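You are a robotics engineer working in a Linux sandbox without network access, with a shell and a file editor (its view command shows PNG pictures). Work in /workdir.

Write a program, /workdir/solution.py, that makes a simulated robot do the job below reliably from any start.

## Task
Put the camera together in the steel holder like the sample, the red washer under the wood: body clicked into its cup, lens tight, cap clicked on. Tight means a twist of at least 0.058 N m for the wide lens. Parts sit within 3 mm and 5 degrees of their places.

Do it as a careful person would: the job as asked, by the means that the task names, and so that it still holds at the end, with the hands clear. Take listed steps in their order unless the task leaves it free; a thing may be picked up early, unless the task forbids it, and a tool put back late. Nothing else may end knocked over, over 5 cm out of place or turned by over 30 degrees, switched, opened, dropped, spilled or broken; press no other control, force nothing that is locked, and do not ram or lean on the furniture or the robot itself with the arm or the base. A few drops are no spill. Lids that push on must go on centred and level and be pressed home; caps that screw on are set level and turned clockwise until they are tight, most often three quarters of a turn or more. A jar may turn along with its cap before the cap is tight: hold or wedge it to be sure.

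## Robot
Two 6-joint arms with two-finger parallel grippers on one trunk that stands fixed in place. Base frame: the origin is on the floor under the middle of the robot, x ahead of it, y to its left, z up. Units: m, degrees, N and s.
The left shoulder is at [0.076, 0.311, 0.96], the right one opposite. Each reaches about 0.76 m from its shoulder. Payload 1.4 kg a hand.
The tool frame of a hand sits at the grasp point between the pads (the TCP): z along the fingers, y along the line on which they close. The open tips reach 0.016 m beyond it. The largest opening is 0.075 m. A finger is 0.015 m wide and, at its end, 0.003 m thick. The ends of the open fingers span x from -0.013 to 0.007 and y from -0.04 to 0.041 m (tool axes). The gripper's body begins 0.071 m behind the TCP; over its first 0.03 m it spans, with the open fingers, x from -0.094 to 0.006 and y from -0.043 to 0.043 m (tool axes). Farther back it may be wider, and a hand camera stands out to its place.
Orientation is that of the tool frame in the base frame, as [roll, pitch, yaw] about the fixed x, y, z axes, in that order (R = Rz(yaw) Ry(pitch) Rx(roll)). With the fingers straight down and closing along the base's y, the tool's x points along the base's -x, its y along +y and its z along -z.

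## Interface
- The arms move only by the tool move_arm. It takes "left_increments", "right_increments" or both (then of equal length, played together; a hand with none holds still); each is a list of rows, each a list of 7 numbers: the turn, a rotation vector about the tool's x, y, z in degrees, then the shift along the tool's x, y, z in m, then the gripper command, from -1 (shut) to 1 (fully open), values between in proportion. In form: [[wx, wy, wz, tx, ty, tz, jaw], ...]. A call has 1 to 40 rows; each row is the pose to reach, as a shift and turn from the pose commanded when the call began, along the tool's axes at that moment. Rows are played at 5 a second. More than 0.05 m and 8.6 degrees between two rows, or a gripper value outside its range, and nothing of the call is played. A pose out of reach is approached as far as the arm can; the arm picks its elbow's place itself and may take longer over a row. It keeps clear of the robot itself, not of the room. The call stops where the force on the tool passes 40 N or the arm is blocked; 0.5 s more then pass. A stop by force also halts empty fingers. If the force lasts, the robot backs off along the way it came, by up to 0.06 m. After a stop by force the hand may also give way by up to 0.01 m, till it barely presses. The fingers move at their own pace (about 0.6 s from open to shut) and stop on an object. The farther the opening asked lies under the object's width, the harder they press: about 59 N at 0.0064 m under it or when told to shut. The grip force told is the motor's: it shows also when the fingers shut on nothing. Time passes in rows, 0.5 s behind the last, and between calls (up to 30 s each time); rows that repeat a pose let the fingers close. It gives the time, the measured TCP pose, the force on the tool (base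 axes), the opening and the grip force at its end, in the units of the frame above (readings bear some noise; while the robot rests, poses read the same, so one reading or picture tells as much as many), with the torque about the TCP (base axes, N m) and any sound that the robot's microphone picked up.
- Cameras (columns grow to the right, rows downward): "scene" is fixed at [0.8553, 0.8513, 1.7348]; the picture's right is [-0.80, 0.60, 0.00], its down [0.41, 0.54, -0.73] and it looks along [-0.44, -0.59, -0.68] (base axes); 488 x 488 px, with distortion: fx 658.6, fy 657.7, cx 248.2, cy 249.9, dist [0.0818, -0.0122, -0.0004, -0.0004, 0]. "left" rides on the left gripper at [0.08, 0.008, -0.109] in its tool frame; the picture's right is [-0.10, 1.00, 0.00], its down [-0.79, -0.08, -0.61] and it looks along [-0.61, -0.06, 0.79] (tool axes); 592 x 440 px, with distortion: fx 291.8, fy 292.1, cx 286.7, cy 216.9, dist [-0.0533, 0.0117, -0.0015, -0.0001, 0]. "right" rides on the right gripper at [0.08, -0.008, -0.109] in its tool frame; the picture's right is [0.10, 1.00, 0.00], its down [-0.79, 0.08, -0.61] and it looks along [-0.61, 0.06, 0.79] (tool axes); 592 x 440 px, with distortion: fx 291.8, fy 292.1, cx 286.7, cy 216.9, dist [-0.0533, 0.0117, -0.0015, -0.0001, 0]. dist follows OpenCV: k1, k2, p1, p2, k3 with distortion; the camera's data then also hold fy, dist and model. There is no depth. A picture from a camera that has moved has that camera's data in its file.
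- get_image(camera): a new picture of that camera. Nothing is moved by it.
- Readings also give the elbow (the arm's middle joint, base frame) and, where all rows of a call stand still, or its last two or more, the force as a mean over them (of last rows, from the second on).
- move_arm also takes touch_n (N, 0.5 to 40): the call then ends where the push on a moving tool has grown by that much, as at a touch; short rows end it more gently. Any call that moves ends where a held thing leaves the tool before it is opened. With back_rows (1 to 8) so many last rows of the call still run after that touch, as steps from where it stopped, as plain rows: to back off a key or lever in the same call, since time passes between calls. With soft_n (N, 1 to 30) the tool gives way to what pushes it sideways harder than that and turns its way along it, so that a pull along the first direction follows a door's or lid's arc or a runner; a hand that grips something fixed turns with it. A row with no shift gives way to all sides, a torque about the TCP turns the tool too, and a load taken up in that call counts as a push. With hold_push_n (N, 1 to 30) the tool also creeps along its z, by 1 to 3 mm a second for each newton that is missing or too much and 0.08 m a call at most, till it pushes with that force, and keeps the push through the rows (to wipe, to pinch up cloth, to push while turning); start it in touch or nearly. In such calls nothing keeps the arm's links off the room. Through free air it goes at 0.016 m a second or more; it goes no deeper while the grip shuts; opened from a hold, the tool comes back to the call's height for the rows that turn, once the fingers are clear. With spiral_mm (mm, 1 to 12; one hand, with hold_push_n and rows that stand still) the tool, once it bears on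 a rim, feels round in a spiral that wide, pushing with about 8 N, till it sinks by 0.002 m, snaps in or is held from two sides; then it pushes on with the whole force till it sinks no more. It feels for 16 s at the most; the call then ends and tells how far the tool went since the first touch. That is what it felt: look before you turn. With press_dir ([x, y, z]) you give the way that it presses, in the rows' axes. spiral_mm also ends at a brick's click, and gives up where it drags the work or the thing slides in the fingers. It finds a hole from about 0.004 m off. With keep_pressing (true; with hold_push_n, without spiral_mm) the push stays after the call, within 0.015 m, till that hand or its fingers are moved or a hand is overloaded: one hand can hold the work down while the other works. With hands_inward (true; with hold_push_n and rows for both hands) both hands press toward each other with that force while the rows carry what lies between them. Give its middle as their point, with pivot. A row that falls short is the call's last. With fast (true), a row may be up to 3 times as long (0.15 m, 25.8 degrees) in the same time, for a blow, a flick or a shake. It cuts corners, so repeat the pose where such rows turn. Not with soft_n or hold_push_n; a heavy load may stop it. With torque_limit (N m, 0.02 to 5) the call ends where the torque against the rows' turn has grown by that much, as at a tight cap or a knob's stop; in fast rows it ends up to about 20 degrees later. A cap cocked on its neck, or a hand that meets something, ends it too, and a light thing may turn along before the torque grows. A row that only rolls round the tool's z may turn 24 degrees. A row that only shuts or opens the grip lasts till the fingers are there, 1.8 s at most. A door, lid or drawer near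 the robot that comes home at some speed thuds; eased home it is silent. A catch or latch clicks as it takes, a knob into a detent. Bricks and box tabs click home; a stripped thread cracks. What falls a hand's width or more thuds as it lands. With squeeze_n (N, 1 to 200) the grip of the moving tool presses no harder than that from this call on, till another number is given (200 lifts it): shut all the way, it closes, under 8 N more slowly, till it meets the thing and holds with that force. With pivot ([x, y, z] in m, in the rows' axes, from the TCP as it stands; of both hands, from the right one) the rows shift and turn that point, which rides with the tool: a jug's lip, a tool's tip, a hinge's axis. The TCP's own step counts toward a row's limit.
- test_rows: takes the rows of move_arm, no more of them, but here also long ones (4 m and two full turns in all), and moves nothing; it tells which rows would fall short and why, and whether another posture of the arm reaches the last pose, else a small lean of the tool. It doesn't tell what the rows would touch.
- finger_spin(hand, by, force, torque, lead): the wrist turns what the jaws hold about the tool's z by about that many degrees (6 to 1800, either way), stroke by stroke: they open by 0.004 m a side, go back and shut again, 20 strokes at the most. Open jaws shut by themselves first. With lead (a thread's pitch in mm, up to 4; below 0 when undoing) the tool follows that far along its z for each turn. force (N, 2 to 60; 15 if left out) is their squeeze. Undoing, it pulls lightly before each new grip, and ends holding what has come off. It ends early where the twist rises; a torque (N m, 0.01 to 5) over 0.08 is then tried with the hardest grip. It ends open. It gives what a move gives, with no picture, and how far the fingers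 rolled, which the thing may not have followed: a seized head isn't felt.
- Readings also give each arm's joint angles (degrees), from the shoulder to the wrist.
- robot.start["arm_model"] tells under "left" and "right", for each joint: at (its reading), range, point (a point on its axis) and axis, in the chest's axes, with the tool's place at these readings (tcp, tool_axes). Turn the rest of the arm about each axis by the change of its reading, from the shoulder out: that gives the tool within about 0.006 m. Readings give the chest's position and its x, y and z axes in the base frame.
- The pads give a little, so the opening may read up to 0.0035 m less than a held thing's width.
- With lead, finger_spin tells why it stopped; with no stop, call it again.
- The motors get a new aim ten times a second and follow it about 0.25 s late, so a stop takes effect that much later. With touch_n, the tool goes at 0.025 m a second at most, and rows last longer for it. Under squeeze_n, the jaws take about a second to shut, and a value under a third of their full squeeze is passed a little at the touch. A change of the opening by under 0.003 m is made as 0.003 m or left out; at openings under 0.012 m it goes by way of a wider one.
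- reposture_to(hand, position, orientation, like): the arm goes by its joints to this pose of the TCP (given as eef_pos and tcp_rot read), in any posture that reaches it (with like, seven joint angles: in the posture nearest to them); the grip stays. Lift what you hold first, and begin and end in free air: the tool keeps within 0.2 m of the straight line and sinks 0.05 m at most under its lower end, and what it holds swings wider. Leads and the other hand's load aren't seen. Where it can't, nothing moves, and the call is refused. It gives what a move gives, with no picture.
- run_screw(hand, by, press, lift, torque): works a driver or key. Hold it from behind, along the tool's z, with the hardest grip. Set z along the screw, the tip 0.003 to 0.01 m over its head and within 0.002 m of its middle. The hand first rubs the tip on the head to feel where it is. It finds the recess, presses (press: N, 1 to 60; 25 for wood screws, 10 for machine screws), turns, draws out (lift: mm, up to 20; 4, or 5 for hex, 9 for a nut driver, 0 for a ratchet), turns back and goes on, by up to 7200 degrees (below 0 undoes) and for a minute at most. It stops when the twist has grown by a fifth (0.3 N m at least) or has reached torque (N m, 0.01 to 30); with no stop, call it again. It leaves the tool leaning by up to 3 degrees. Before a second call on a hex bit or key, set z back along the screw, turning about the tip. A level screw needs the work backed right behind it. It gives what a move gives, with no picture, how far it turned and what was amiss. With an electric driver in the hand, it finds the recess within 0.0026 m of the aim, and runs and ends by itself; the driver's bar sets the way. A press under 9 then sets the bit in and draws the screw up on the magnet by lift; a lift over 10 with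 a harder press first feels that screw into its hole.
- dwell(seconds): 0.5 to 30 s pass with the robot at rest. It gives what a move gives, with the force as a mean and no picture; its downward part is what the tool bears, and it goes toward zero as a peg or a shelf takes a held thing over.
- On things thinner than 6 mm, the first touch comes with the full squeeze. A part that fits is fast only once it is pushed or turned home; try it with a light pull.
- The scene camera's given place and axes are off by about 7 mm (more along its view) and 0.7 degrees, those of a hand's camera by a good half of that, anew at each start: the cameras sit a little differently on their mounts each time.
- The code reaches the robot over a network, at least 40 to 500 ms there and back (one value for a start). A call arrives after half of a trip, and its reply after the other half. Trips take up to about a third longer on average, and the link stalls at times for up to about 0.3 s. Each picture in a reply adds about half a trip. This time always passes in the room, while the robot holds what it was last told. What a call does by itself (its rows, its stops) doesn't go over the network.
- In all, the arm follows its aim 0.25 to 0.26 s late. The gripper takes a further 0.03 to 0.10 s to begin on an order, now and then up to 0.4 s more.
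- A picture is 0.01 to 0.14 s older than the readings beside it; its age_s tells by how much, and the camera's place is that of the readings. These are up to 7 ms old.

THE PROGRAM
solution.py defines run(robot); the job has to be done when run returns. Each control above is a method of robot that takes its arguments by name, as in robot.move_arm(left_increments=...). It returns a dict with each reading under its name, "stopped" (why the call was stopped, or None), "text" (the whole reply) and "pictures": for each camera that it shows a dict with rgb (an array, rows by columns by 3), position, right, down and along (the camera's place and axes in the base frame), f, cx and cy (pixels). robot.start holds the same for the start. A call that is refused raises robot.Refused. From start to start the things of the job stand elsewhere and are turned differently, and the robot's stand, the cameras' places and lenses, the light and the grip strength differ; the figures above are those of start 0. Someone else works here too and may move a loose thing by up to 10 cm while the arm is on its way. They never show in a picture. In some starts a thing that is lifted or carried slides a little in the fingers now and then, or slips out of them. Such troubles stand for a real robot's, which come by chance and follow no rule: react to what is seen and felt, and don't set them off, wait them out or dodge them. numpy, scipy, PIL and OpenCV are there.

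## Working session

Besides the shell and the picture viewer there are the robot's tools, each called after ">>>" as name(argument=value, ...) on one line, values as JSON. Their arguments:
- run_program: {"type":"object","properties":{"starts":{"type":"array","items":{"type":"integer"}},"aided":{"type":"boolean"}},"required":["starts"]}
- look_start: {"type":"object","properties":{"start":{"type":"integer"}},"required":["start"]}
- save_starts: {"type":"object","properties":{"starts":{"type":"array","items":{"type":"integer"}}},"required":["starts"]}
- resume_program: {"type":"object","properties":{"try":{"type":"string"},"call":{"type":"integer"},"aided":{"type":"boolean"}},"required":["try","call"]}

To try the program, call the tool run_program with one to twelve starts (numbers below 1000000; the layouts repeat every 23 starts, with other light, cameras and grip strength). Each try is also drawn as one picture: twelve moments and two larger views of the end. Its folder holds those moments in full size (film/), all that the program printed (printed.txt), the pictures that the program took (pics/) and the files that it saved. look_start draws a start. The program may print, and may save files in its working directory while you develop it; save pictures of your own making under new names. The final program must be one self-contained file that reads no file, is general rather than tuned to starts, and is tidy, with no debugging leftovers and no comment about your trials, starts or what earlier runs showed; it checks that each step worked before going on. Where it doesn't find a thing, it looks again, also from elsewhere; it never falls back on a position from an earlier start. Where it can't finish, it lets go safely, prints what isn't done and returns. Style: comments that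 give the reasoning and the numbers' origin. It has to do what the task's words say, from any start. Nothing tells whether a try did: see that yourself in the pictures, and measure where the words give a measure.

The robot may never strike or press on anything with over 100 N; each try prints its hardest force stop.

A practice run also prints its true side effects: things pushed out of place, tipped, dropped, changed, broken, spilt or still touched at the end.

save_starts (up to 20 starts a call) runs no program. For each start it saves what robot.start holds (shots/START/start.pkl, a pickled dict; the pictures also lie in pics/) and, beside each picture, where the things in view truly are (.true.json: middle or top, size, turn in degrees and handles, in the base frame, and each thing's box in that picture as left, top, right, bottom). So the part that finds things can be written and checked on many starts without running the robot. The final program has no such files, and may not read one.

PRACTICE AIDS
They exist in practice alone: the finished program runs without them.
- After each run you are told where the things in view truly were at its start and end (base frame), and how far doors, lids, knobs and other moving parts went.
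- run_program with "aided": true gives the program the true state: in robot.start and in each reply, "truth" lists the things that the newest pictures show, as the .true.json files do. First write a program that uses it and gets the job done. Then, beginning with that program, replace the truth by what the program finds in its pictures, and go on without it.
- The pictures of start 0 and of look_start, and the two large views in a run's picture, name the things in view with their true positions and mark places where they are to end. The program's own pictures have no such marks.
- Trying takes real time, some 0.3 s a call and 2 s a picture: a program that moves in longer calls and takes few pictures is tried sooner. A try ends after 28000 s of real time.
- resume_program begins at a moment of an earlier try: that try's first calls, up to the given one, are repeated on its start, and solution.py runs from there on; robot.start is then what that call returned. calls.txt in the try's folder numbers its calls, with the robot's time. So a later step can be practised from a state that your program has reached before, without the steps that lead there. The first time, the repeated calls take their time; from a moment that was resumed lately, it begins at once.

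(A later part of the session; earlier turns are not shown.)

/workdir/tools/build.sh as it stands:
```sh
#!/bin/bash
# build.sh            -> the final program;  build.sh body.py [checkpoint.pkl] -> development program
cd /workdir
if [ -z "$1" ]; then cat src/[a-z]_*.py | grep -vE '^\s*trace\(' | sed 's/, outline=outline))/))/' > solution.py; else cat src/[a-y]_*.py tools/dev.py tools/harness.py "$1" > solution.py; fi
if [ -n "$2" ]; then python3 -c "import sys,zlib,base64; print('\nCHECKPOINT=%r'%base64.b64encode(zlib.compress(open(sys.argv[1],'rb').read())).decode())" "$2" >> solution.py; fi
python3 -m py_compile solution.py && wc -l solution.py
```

```bash
cd /workdir; cat src/f_plan.py src/g_hand.py
```

```text
# ---------------------------------------------------------------- where the hand can be

def hand_balls():
    """The hand as balls in tool axes (mm): x, y, z, radius, and the share of the opening by which y grows."""
    balls = []
    for z, thickness, far in [(15.3, 3, -4.5), (10, 3.3, -10), (2.5, 5, -16.5), (-8, 7, -25), (-19, 10, -35),
                              (-30, 14.5, -45), (-42, 19.5, -59), (-53, 26, -78), (-61, 26, -95)]:
        for x in np.linspace(5.8, far, int((6 - far) / 14) + 2):
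            balls += [(x, side * y, z, 0, side / 2) for side in (-1, 1) for y in (0, thickness)]
    fingers = len(balls)
    # The gripper's body with its corners, its motor, the wrist, and the camera on its stalk.
    balls += [(x, y, -86, 16, 0) for x in (-79, -56, -33, -10) for y in (-30, -10, 10, 30)]
    balls += [(x, y, -71, 0, 0) for x in (-94, 6) for y in (-45, -15, 15, 45)]
    balls += [(-44, 0, -125, 32, 0), (-44, 0, -166, 42, 0), (20, 0, -127, 12, 0), (50, 0, -118, 12, 0)]
    balls += [(80, y, -109, 20.5, 0) for y in (-8, 8)]
    balls = np.array(balls, float)
    return balls[:, :3] * MM, balls[:, 3] * MM, balls[:, 4], fingers


HAND_POINTS, HAND_RADII, HAND_SPREAD, FINGER_BALLS = hand_balls()
# Desk things that I don't model stand beyond the board's far edge and ends: the hand keeps 45 mm over the table there.
BEYOND_BOARD = [Solid("table", -8, 37, hx=150, hy=600, at=(290, 0)), Solid("table", -8, 80, hx=100, hy=600, at=(350, 0)),
                Solid("table", -8, 37, hx=300, hy=100, at=(150, 490)), Solid("table", -8, 37, hx=300, hy=100, at=(150, -490))]


def hand_points(tools, openings):
    local = HAND_POINTS + np.multiply.outer(np.broadcast_to(openings, len(tools)), np.outer(HAND_SPREAD, [0, 1, 0]))
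    return local @ tools[:, :3, :3].transpose(0, 2, 1) + tools[:, None, :3, 3]


def gaps(scene, points, radii, most=20 * MM):
    """Gap from each ball (points[pose, ball]) to the nearest solid, up to most."""
    flat, radii = points.reshape(-1, 3), np.broadcast_to(radii, points.shape[:2]).ravel()
    out = np.full(len(flat), most)
    for _, solid, frame in scene:
        corners = carry(frame, solid.corners)
        near = np.flatnonzero(flat[:, 2] - radii < corners[:, 2].max() + most)
        reach = (radii[near] + most)[:, None]
        near = near[((flat[near] > corners.min(0) - reach) & (flat[near] < corners.max(0) + reach)).all(1)]
        out[near] = np.minimum(out[near], solid.distance(carry(inverse(frame), flat[near])) - radii[near])
    return out.reshape(points.shape[:2])


def obstacles(world, without=()):
    board = world.pose("board")
    table = Solid("table", -50, -8, hx=900, hy=900)
    return world.scene(without) + [("table", solid, board @ solid.frame) for solid in BEYOND_BOARD + [table]]


def arm_boxes(world, side):
    """Rough boxes round a hand with its wrist, its camera and its forearm, for the other hand to keep clear of."""
    boxes = [Solid("dark", -230, 16, hx=52, hy=60, at=(-44, 0)), Solid("dark", -135, -85, hx=50, hy=28, at=(50, 0))]
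    arm = world.arms[side]
    forearm = pose(chain(arm.base, arm.joints)[1][2], about_z(arm.joints[0]) @ about_y(arm.joints[1:3].sum()))
    return ([(side, solid, world.pose(side) @ solid.frame) for solid in boxes]
            + [(side, Solid("dark", -40, 285, hx=65, hy=40), forearm @ pose([-FOREARM[2] / 2, 0, 0]))])


def arm_gaps(world, side, postures):
    """The least gap between an arm in some postures and the other arm. The robot itself keeps them apart as if
    there were balls of about these radii round the elbow, the wrist's two joints and the TCP. Each time that it
    has had to step in all the same, they are taken for 5 mm larger."""
    def middles(base, joints):
        tool, points, _ = chain(base, joints)
        return np.concatenate([points[..., 2:5, :], tool[..., None, :3, 3]], -2)

    arm, radii = world.arms[side], (np.array([115, 80, 80, 50]) + 5 * world.told("meet the other arm")) * MM
    apart = middles(arm.base, postures)[:, :, None] - middles(arm.other.base, arm.other.joints)
    return (np.linalg.norm(apart, axis=-1) - radii[:, None] - radii).min((1, 2))


def hand_gaps(scene, tools, openings, most=20 * MM):
    """The least gap round the hand at each pose. Fingertips may come close to what a part lies on."""
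    points = hand_points(tools, openings)
    floor = [entry for entry in scene if entry[1].paint in ("white", "table")]
    bonus = np.where(np.arange(len(HAND_RADII)) < FINGER_BALLS, 5 * MM, 0)
    return np.minimum(gaps([entry for entry in scene if entry[1].paint not in ("white", "table")], points, HAND_RADII, most),
                      gaps(floor, points, HAND_RADII - bonus, most)).min(1)


def way_back(tools):
    """The direction in which open fingers leave a part: up and a little back, within the pads' planes."""
    closing = tools[..., :3, 1]
    return unit(UP - closing * closing[..., 2:] - 0.4 * tools[..., :3, 2])


# ---------------------------------------------------------------- grips
# The middle of the pad's end (tool axes). Whatever the lean, the finger's lowest corner is about 7 mm under it.
PAD_END = np.array([0.5, 0, 10]) * MM
PAD_MIDDLE = np.array([-2, 0, 7]) * MM
ROUND = pose(np.zeros(3), spins(2, np.arange(0, 360, 7.5)))
HALF_TURN = pose(np.zeros(3), spins(2, [0, 180]))
SYMMETRY = {name: HALF_TURN if name in ("body", "wood") else ROUND for name in SEATS}


def list_grips(name):
    """The ways to hold a part: the tool's pose on it, the width between the pads and a cost for a poorer hold."""
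    grips = []

    def add(point, axes, width, cost, pad=PAD_END):
        grips.append((pose(np.array(point) * MM - axes @ pad, axes), width * MM, cost))

    if name == "body":
        # Round the barrel, or round the plug to get it away from a neighbour; the thread is too thin to hold it by.
        # Either way the pads keep 2.5 mm from the flange.
        pad = np.array([(x, 0, z) for z in range(-14, 17, 2) for x in np.linspace(7, z * 0.85 - 18.5, 16)]) * MM
        for height, width, cost in [(46, 22, 0), (54, 22, 0.1), (12, 19.8, 1), (8, 19.8, 1.3)]:
            for towards, lean in itertools.product(range(-180, 0, 10), [*range(55, 145, 5), *range(-140, -50, 10)]):
                points = (pad - PAD_MIDDLE + [0, width / 2 * MM, 0]) @ leaning(towards, lean).T + height * MM * UP
                if SHAPES[name][1].distance(points).min() > 2.5 * MM:
                    add((0, 0, height), leaning(towards, lean), width, cost, PAD_MIDDLE)
    elif name == "wood":
        # Across its width anywhere along it, or across its thickness well beside the hole.
        for angle in range(0, 360, 10):
            for along in (-40, -20, 0, 20, 40):
                add((0, along, 20), leaning(-90, angle), 50, (along / 50) ** 2, PAD_MIDDLE)
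            for along, flip in itertools.product((-38, 38), (-90, 90)):
                add((0, along, 17.5), spins(2, angle) @ spins(0, flip), 35, 0.5, PAD_MIDDLE)
    else:
        # Rings are best taken with the fingertips 3 mm past them, which a ring lying flat doesn't allow.
        heights = {"cup": [(27, 0), (32, 0.3), (12, 1.5)], "washer": [(4, 0), (7.3, 1)], "plate": [(4.5, 0), (7.3, 1)],
                   "lens": [(9, 0)], "cap": [(9, 0)]}[name]
        for (height, cost), lean in itertools.product(heights, range(-180, 180, 5) if name == "cup" else range(-30, 65, 5)):
            add((0, 0, height), leaning(0, lean), 2 * SHAPES[name][0].r / MM, cost)
    tools, widths, costs = map(np.array, zip(*grips))
    own = [(name, solid, solid.frame) for solid in SHAPES[name]]
    free = gaps(own, hand_points(tools, widths)[:, FINGER_BALLS:], HAND_RADII[FINGER_BALLS:]).min(1) > 12 * MM
    return SimpleNamespace(tools=tools[free], widths=widths[free], costs=costs[free])


GRIPS = {name: list_grips(name) for name in SEATS}
# How much wider than the part the fingers stand when they come and when they leave.
COMING, LEAVING = 14 * MM, 7 * MM
# The narrow places on a part's way down, as the height of its origin and the play it has there (mm): the uprights'
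# tops, the pocket's rim, the cup's mouth, the thread's end, the barrel's shoulder, the pins' tips, the lens's top.
GATES = {"cup": [(53, 0.85), (24.3, 0.6)], "body": [(53, 6), (47.5, 1), (29.7, 0.85)], "washer": [(104, 3.5), (87.5, 0.7)],
         "wood": [(104, 4), (87.5, 1.2), (74, 1.4)], "plate": [(104, 0.8)], "lens": [(104, 0.7)], "cap": [(113, 0.8)]}
TOPS = {name: gates[0][0] for name, gates in GATES.items()}
# How far above its seat a part is let go (mm). Fingers can't follow the plate down to the wood.
RELEASES = {"cup": 5, "body": 0, "washer": 9, "wood": 1, "plate": 6, "lens": 3, "cap": 4}


def some(grips, chosen):
    return SimpleNamespace(tools=grips.tools[chosen], widths=grips.widths[chosen], costs=grips.costs[chosen])


def grip_costs(world, side, name, where, grips, rise, spare, scene=None):
    """For some grips, the cost of having the hand on a part that lies at where, with the tool's pose for each.
    The arm must also reach the pose raised by rise and the pose drawn back. Without a scene only reach counts."""
    tools = where @ SYMMETRY[name][:, None] @ grips.tools
    widths = np.broadcast_to(grips.widths, tools.shape[:2])
    # The fingers point no higher than level, the hand is over the table top, and the camera is ahead of
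    # the robot's own bench, which ends at x = 0.17.
    lowest = (tools[..., 2, :3] @ HAND_POINTS[FINGER_BALLS:].T - HAND_RADII[FINGER_BALLS:]).min(-1) + tools[..., 2, 3]
    fine = (tools[..., 2, 2] < 0.15) & (lowest > TABLE_HEIGHT) & (tools[..., 0, :3] @ HAND_POINTS[-1] + tools[..., 0, 3] > 0.22)
    back = way_back(tools)
    room = leeway(world.postures(side, np.stack([shifted(tools[fine], by) for by in (0, 0.04 * back[fine], rise * UP)]))).min(0)
    cost = np.full(fine.shape, np.inf)
    cost[fine] = np.where(room > 2, (8 / np.maximum(room, 2)) ** 2, np.inf)
    fine = np.isfinite(cost)
    if scene is not None and fine.any():
        tried = [(tools[fine], widths[fine])] + [(shifted(tools[fine], far * back[fine]), widths[fine] + spare)
                                                 for far in (0, 0.012, 0.025, 0.04)]
        gap = np.min([hand_gaps(scene, *each) for each in tried], 0)
        cost[fine] += np.where(gap > 1 * MM, (4 * MM / np.maximum(gap, 1 * MM)) ** 2, np.inf)
        # The camera should have the part in view as the hand comes in.
        eyes = (tools[fine] @ world.state[side + " camera"])[:, :3, 3] + 0.015 * back[fine]
        cost[fine] += 3 * (gaps(scene, np.linspace(eyes, tools[fine][:, :3, 3], 11, axis=1)[:, 1:8], 0).min(1) < 0)
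    # What has gone wrong from one direction is tried from another, at least 20 degrees away.
    cost += 2 * np.any([(np.linalg.norm(tools[..., :3, 3] - mishap[:3, 3], axis=-1) < 0.07)
                        & ((tools[..., :3, :3] * mishap[:3, :3]).sum((-1, -2)) > 1 + 2 * np.cos(20 * DEG))
                        for mishap in world.mishaps], axis=0)
    best, columns = cost.argmin(0), np.arange(len(grips.widths))
    return cost[best, columns], tools[best, columns]


def free_places(world, name, scene):
    """Poses on the board where a part could be put down, at least 15 mm from all else and from the board's edge."""
    board, hull = world.pose("board"), HULLS[name]
    rests = resting_poses(name)
    spots = [(x, y, 0) for x in np.arange(-0.09, 0.1, 0.03) for y in np.arange(-0.26, 0.27, 0.04)]
    places = np.array([shifted(where, spot) for where, _ in rests for spot in spots])
    costs = np.repeat([cost for _, cost in rests], len(spots))
    points = hull @ places[:, :3, :3].transpose(0, 2, 1) + places[:, None, :3, 3]
    others = [entry for entry in scene if entry[1].paint not in ("white", "table")]
    gap = gaps(others, carry(board, points), 0, 40 * MM).min(1)
    free = (np.abs(points[..., :2]) < [0.115, 0.29]).all((1, 2)) & (gap > 15 * MM)
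    return board @ places[free], costs[free] + (15 * MM / gap[free]) ** 2


def plan_move(world, name, held_by=None, width=0, reluctance=0):
    """How to take a part, unless a hand holds it already, and where to bring it: into the holder if one grip
    serves at both ends, else to a place on the board from where a second grip, of either hand, does.
    reluctance is added to the cost of going straight to the holder. None if there is no way."""
    scene, here = obstacles(world, [name]), world.pose(name)
    goal = shifted(world.pose("holder") @ seat(name), RELEASES[name] * MM * UP)
    rise = (TOPS[name] + 8 - SEATS[name] - RELEASES[name]) * MM
    if held_by:
        grips = SimpleNamespace(tools=inverse(world.state[name])[None], widths=np.array([width]), costs=np.zeros(1))
        takes = {held_by: (np.zeros(1), world.pose(held_by)[None])}
    else:
        grips = GRIPS[name]
        takes = {side: grip_costs(world, side, name, here, grips, 0.025, COMING, scene) for side in SIDES}

    def move(side, chosen, costs, tools, final):
        costs = costs + takes[side][0][chosen] + grips.costs[chosen]
        k = chosen[costs.argmin()]
        return SimpleNamespace(cost=costs.min(), side=side, grip=grips.tools[k], width=grips.widths[k], final=final,
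                               take=takes[side][1][k], put=tools[costs.argmin()])

    def fitting(side, among):
        # Reach and room count double in the holder, where the fine work is done. The straighter the elbow,
        # the more the hand's height scatters: by 1 mm at 60 degrees of bend, by 2 to 3 mm at 35.
        costs, tools = grip_costs(world, side, name, goal, among, rise, LEAVING, scene)
        return 2 * costs + (35 / (world.postures(side, tools)[:, 2] - STRAIGHT_ELBOW + 3)) ** 2, tools

    def cheapest(costs):
        return np.argsort(costs)[:min(40, np.isfinite(costs).sum())]

    best = min((move(side, np.arange(len(grips.costs)), *fitting(side, grips), True) for side in takes), key=lambda m: m.cost)
    best.cost += reluctance
    # Putting down and taking up again is a risk of its own.
    detour = 15 if held_by else 6
    if best.cost < detour + 2.5:
        return best
    first, second = {side: cheapest(takes[side][0] + grips.costs) for side in takes}, {}
    for side in SIDES:
        costs = fitting(side, GRIPS[name])[0] + GRIPS[name].costs
        second[side] = some(GRIPS[name], cheapest(costs)), costs[cheapest(costs)]

    def by_way_of(place, cost, among):
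        onward = [(grip_costs(world, side, name, place, later, 0.025, COMING, among)[0] + costs).min()
                  for side, (later, costs) in second.items() if len(costs)]
        # A part in the hand has to be put down somewhere, even if no way on is known from there.
        cost += detour + min(onward + [100 if held_by else np.inf]) + 3 * np.linalg.norm(place[:2, 3] - here[:2, 3])
        moves = []
        for side, chosen in first.items():
            if len(chosen) and np.isfinite(cost):
                costs, tools = grip_costs(world, side, name, place, some(grips, chosen), 0.025, LEAVING, among)
                moves.append(move(side, chosen, cost + costs, tools, False))
        return min(moves, key=lambda m: m.cost, default=SimpleNamespace(cost=np.inf))

    places, costs = free_places(world, name, scene)
    bounds = np.array([by_way_of(place, cost, None).cost for place, cost in zip(places, costs)])
    for tried, i in enumerate(np.argsort(bounds)[:300]):
        if bounds[i] >= best.cost or (tried > 40 and not best.final):
            break
        best = min(best, by_way_of(places[i], costs[i], scene), key=lambda m: m.cost)
    return best if np.isfinite(best.cost) else None


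def view_pose(world, side, target, distance, slope, aside=0, crowded=False):
    """A reachable, free pose from which the camera sees target beside the fingers, about slope degrees from
    straight above and aside degrees round from the arm's own direction. With crowded, the other arm stays
    where it is meanwhile. None if there is no such pose."""
    mount = world.state[side + " camera"]
    ray = mount[:3, :3] @ unit([0, -0.33, 1])
    towards, lean, stretch = (a.ravel() for a in np.meshgrid(np.arange(-70, 71, 10), np.arange(-10, 61, 5), [1, 1.15, 1.3, 1.5]))
    axes = leaning(heading(target - world.arms[side].base) + towards, lean)
    tools = pose(target - axes @ mount[:3, 3] - (axes @ ray) * (stretch * distance)[:, None], axes)
    postures = world.postures(side, tools)
    room, gap = leeway(postures), hand_gaps(obstacles(world), tools, OPEN, 30 * MM)
    if crowded:
        gap = np.min([gap, hand_gaps(arm_boxes(world, world.arms[side].other.side), tools, OPEN, 50 * MM) - 20 * MM,
                      arm_gaps(world, side, postures) + 12 * MM], 0)
    cost = (((lean + 19 - slope) / 15) ** 2 + ((towards - aside) / 25) ** 2 + 6 * (stretch - 1)
            + (8 / np.maximum(room, 1)) ** 2 + (15 * MM / np.maximum(gap, 1 * MM)) ** 2)
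    cost[(room < 3) | (gap < 12 * MM) | ((tools @ mount)[:, 0, 3] < 0.2)] = np.inf
    return tools[cost.argmin()] if np.isfinite(cost.min()) else None


def plan_strokes(world, name):
    """The holder is too far away for a hand to point straight down on it, so a part is turned by swinging the
    leaning hand round it. Gives the side and the tool's poses in the holder for the widest clockwise swing."""
    # Where the pads' ends are (mm): on the body's barrel, or on the lens.
    height = 82 if name == "body" else SEATS["lens"] + 9
    holder, scene = world.pose("holder"), obstacles(world, [name, "lens", "plate"])
    best = SimpleNamespace(worth=-np.inf)
    for side, lean in itertools.product(SIDES, range(20, 75, 5)):
        axes = leaning(np.arange(120, -121, -5), lean)
        tools = pose(height * MM * UP - axes @ PAD_END, axes)
        fine = leeway(world.postures(side, holder @ tools)) > 5
        if fine.any():
            fine[fine] = hand_gaps(scene, holder @ tools[fine], 0.04) > 4 * MM
            run = max(np.split(np.arange(len(fine)), np.flatnonzero(~fine)), key=len)[1:]
            # Beyond 90 degrees a wider swing only brings the wrist nearer to its limits.
            run = run[max(len(run) - 19, 0) // 2:][:19]
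            worth = len(run) - 0.1 * lean
            if len(run) > 3 and worth > best.worth:
                best = SimpleNamespace(worth=worth, side=side, tools=tools[run])
    if np.isinf(best.worth):
        raise Stuck(f"neither hand can work on the {name} where the holder stands")
    return best


# ---------------------------------------------------------------- moving a hand among the things

class Hand:
    """An arm that moves by true poses, looks with its camera and knows what it holds."""

    # Metres a row (five rows a second): through free air, near things, and where parts meet.
    BRISK, SLOW, CREEP = 30 * MM, 10 * MM, 3 * MM
    # Scatter of a small correction, by joint (degrees).
    SCATTER = np.array([0.1, 0.12, 0.12, 0.15, 0.18, 0.12])

    def __init__(self, world, side):
        self.world, self.side, self.arm = world, side, world.arms[side]
        self.rest = np.array([35.0 * SIDES[side], 5, 98, 77, 0, 0])
        self.held, self.held_width, self.parked = None, 0, False

    def pose(self):
        return self.world.pose(self.side)

    def move(self, way, pace, free=True, **options):
        """Follows postures. When the base joint reverses, its motor has to cross the play first."""
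        way = np.array(way, float).reshape(-1, 6)
        swing = way[-1, 0] - self.arm.joints[0]
        if abs(swing) > 0.04:
            way[:, 0] += self.world.state[self.side][13] * (np.sign(swing) * self.arm.PLAY - self.arm.lag)
        self.parked = False
        stopped = self.arm.follow(way, pace, **options)
        if stopped:
            raise Lost(stopped)
        if free:
            self.arm.learn_band()

    def line(self, goal, pace, **options):
        start = self.pose()
        twist = twist_between(start, goal)
        tools = np.array([twisted(start, share * twist) for share in np.linspace(0, 1, 9)[1:]])
        self.move(self.world.postures(self.side, tools), pace, **options)

    def shift(self, by, pace, **options):
        self.line(shifted(self.pose(), by), pace, **options)

    def travel(self, goal):
        """Goes to a posture on the lowest arc that keeps 15 mm from everything, less only near its two ends.
        Lifting by the shoulder alone is always in reach, and a part that slips out doesn't fall far. Where every
        arc is too close, as under the wood's overhang, the hand also leaves or comes 5 cm along its fingers."""
        world, arm, share = self.world, self.arm, np.linspace(0, 1, 50)
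        if arm.adrift:
            arm.jump(arm.joints + arm.band.mean(0))
        scene, best = obstacles(world, [self.held]) + arm_boxes(world, arm.other.side), None

        def drawn_back(joints):
            tool = chain(arm.base, joints)[0]
            way = solve_joints(arm.base, shifted(tool, -np.outer(np.linspace(0, 0.05, 8), tool[:3, 2])))
            return [joints[None]] + [way] * bool(leeway(way[-1]) > 0)

        for out, back, lift in itertools.product(drawn_back(arm.joints), drawn_back(goal), (0, 2, 4, 6, 9, 12, 16, 21, 27)):
            across = np.clip((share - 0.1) / 0.8, 0, 1) if lift else share
            way = out[-1] + np.outer(across, back[-1] - out[-1])
            way[:, 1] -= lift * np.sin(np.clip(np.minimum(share, 1 - share) / 0.25, 0, 1) * np.pi / 2)
            way = np.vstack([out[:-1], way, back[-2::-1]])
            tools = np.array([world.tool(self.side, joints) for joints in way])
            # Empty fingers change their opening on the way.
            gap = np.min([hand_gaps(scene, tools, width) for width in {arm.width, arm.width if self.held else arm.opening}], 0)
            if self.held:
                hull = carry(world.state[self.held], HULLS[self.held])
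                gap = np.minimum(gap, gaps(scene, hull @ tools[:, :3, :3].transpose(0, 2, 1) + tools[:, None, :3, 3], 0).min(1))
            from_ends = [gap[end] + 0.25 * np.linalg.norm(tools[:, :3, 3] - tools[end, :3, 3], axis=1) for end in (0, -1)]
            lack = (np.minimum(np.minimum(*from_ends), 15 * MM) - gap).max()
            if best is None or lack < best[0] - 0.5 * MM:
                best = lack, way
                trace("candidate", len(out), len(back), lift, lack / MM, gap[0] / MM, gap[-1] / MM, gap.min() / MM)
            if lack < 1 * MM:
                break
        trace("travel")
        self.move(best[1][1:], self.BRISK)

    def go(self, tool):
        self.travel(self.world.postures(self.side, tool))

    def park(self):
        if not self.parked:
            self.travel(self.rest)
            self.parked = True

    def arc(self, point):
        """How a point that rides with the tool moves for one degree of the shoulder."""
        return about_point(joint_rates(self.arm.base, self.arm.joints), point - self.arm.read[:3, 3])[:3, 1]

    def dip(self, point, depth):
        """Lowers a point by the shoulder alone: one joint's scatter lies along its arc and so can't spoil the aim."""
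        self.move(self.arm.joints - np.eye(6)[1] * depth / self.arc(point)[2], self.CREEP, free=False)

    def rub(self, by, radius):
        """Shifts the hand by way of a spiral, out to a radius and back: a part that rests on a rim sinks where it fits.
        While it rests there, the soft arm gives way outward by half of what it is kept from sinking, and is led against that."""
        angles = np.linspace(0, 4 * np.pi, 33)
        give = joint_rates(self.arm.base, self.arm.joints)[:3] @ self.arm.bend(UP)
        spiral = radius * np.c_[np.cos(angles), np.sin(angles), 0 * angles] + by[2] * (give / give[2] - UP)
        spiral *= np.minimum(np.minimum(angles, angles[::-1]) / np.pi, 1)[:, None]
        way = self.world.postures(self.side, shifted(self.pose(), by + spiral))
        way[:, 0] += np.sign(np.gradient(way[:, 0])) * self.arm.PLAY - self.arm.lag
        self.move(way, self.CREEP / 2, free=False)

    def settle(self, goal, point, tolerance, tries=6, along=UP):
        """Corrects the pose until a point that rides with the tool is within tolerance of where goal puts it.
        The distance along the way it is to go next, and angles (1 degree as 0.25 mm), count less, and not at all
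        within the arm's own scatter. Every joint that stirs adds scatter, so few are used."""
        weights = np.diag(np.r_[1, 1, 0.25, np.full(3, 0.25 * MM / DEG)])
        weights[:2, 2] = -along[:2] / along[2]
        allowed = 0.25 * MM * np.array([0, 0, 1.3, 0.7, 0.7, 0.7])
        for _ in range(tries):
            lever = point - goal[:3, 3]
            error = weights @ about_point(twist_between(self.pose(), goal)[:, None], lever)[:, 0]
            if np.linalg.norm(np.maximum(np.abs(error) - allowed, 0)) < tolerance:
                return
            rates = weights @ about_point(joint_rates(self.arm.base, self.arm.joints), lever)
            scatter = (self.SCATTER * np.linalg.norm(rates, axis=0)) ** 2
            choices = []
            for used in list(itertools.product((0, 1), repeat=6))[1:]:
                step = np.linalg.solve((rates * used).T @ (rates * used) + (0.1 * MM) ** 2 * np.eye(6), (rates * used).T @ error)
                choices.append((np.sum((error - rates @ step) ** 2) + 0.3 * scatter @ used, step))
            self.move(self.arm.joints + min(choices, key=lambda c: c[0])[1], self.CREEP)

    def fingers(self, opening, **options):
        self.arm.set_fingers(min(opening, OPEN), **options)

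    def holds(self):
        """Whether the fingers still press on the part they took."""
        return self.held is not None and abs(self.arm.width - self.held_width) < 4 * MM and self.arm.squeeze > 2

    def backed(self, tool):
        """A pose drawn back by 40 mm, or by more until shut fingers would be 8 mm from everything."""
        tools = shifted(tool, np.outer([0.04, 0.055, 0.07, 0.085, 0.1], way_back(tool)))
        in_reach = leeway(self.world.postures(self.side, tools)) > -3
        return tools[np.argmax(np.where(in_reach, hand_gaps(obstacles(self.world), tools, 0, 8 * MM), -np.inf))]

    def draw_back(self):
        self.line(self.backed(self.pose()), self.SLOW, free=False)

    def look(self):
        """A picture, with the camera's pose corrected by the things whose places are well known."""
        world = self.world
        picture = world.picture(self.side)
        if not self.held and self.arm.width > 0.036:
            world.fit(picture, [self.side], 0.45)
        take_bearings(world, picture)
        world.hide_grippers(picture)
        return picture
```

```bash
cd /workdir; sed -i "s/# Desk things that I don't model stand beyond/# Desk things that aren't modelled stand beyond/" src/f_plan.py; tools/build.sh; grep -nE 'trace|print\(|open\(|pickle' solution.py | grep -v traced; python3 -m pyflakes solution.py 2>/dev/null | head; mkdir -p keep/src_051; cp src/*.py keep/src_051/; cp solution.py keep/sol_051.py
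```

```text
2207 solution.py
2175:                print(f"{name}: {trouble}")
2206:        print(f"Giving up: {trouble}. Not done:", ", ".join(name for name in SEATS if name not in job.done))
```

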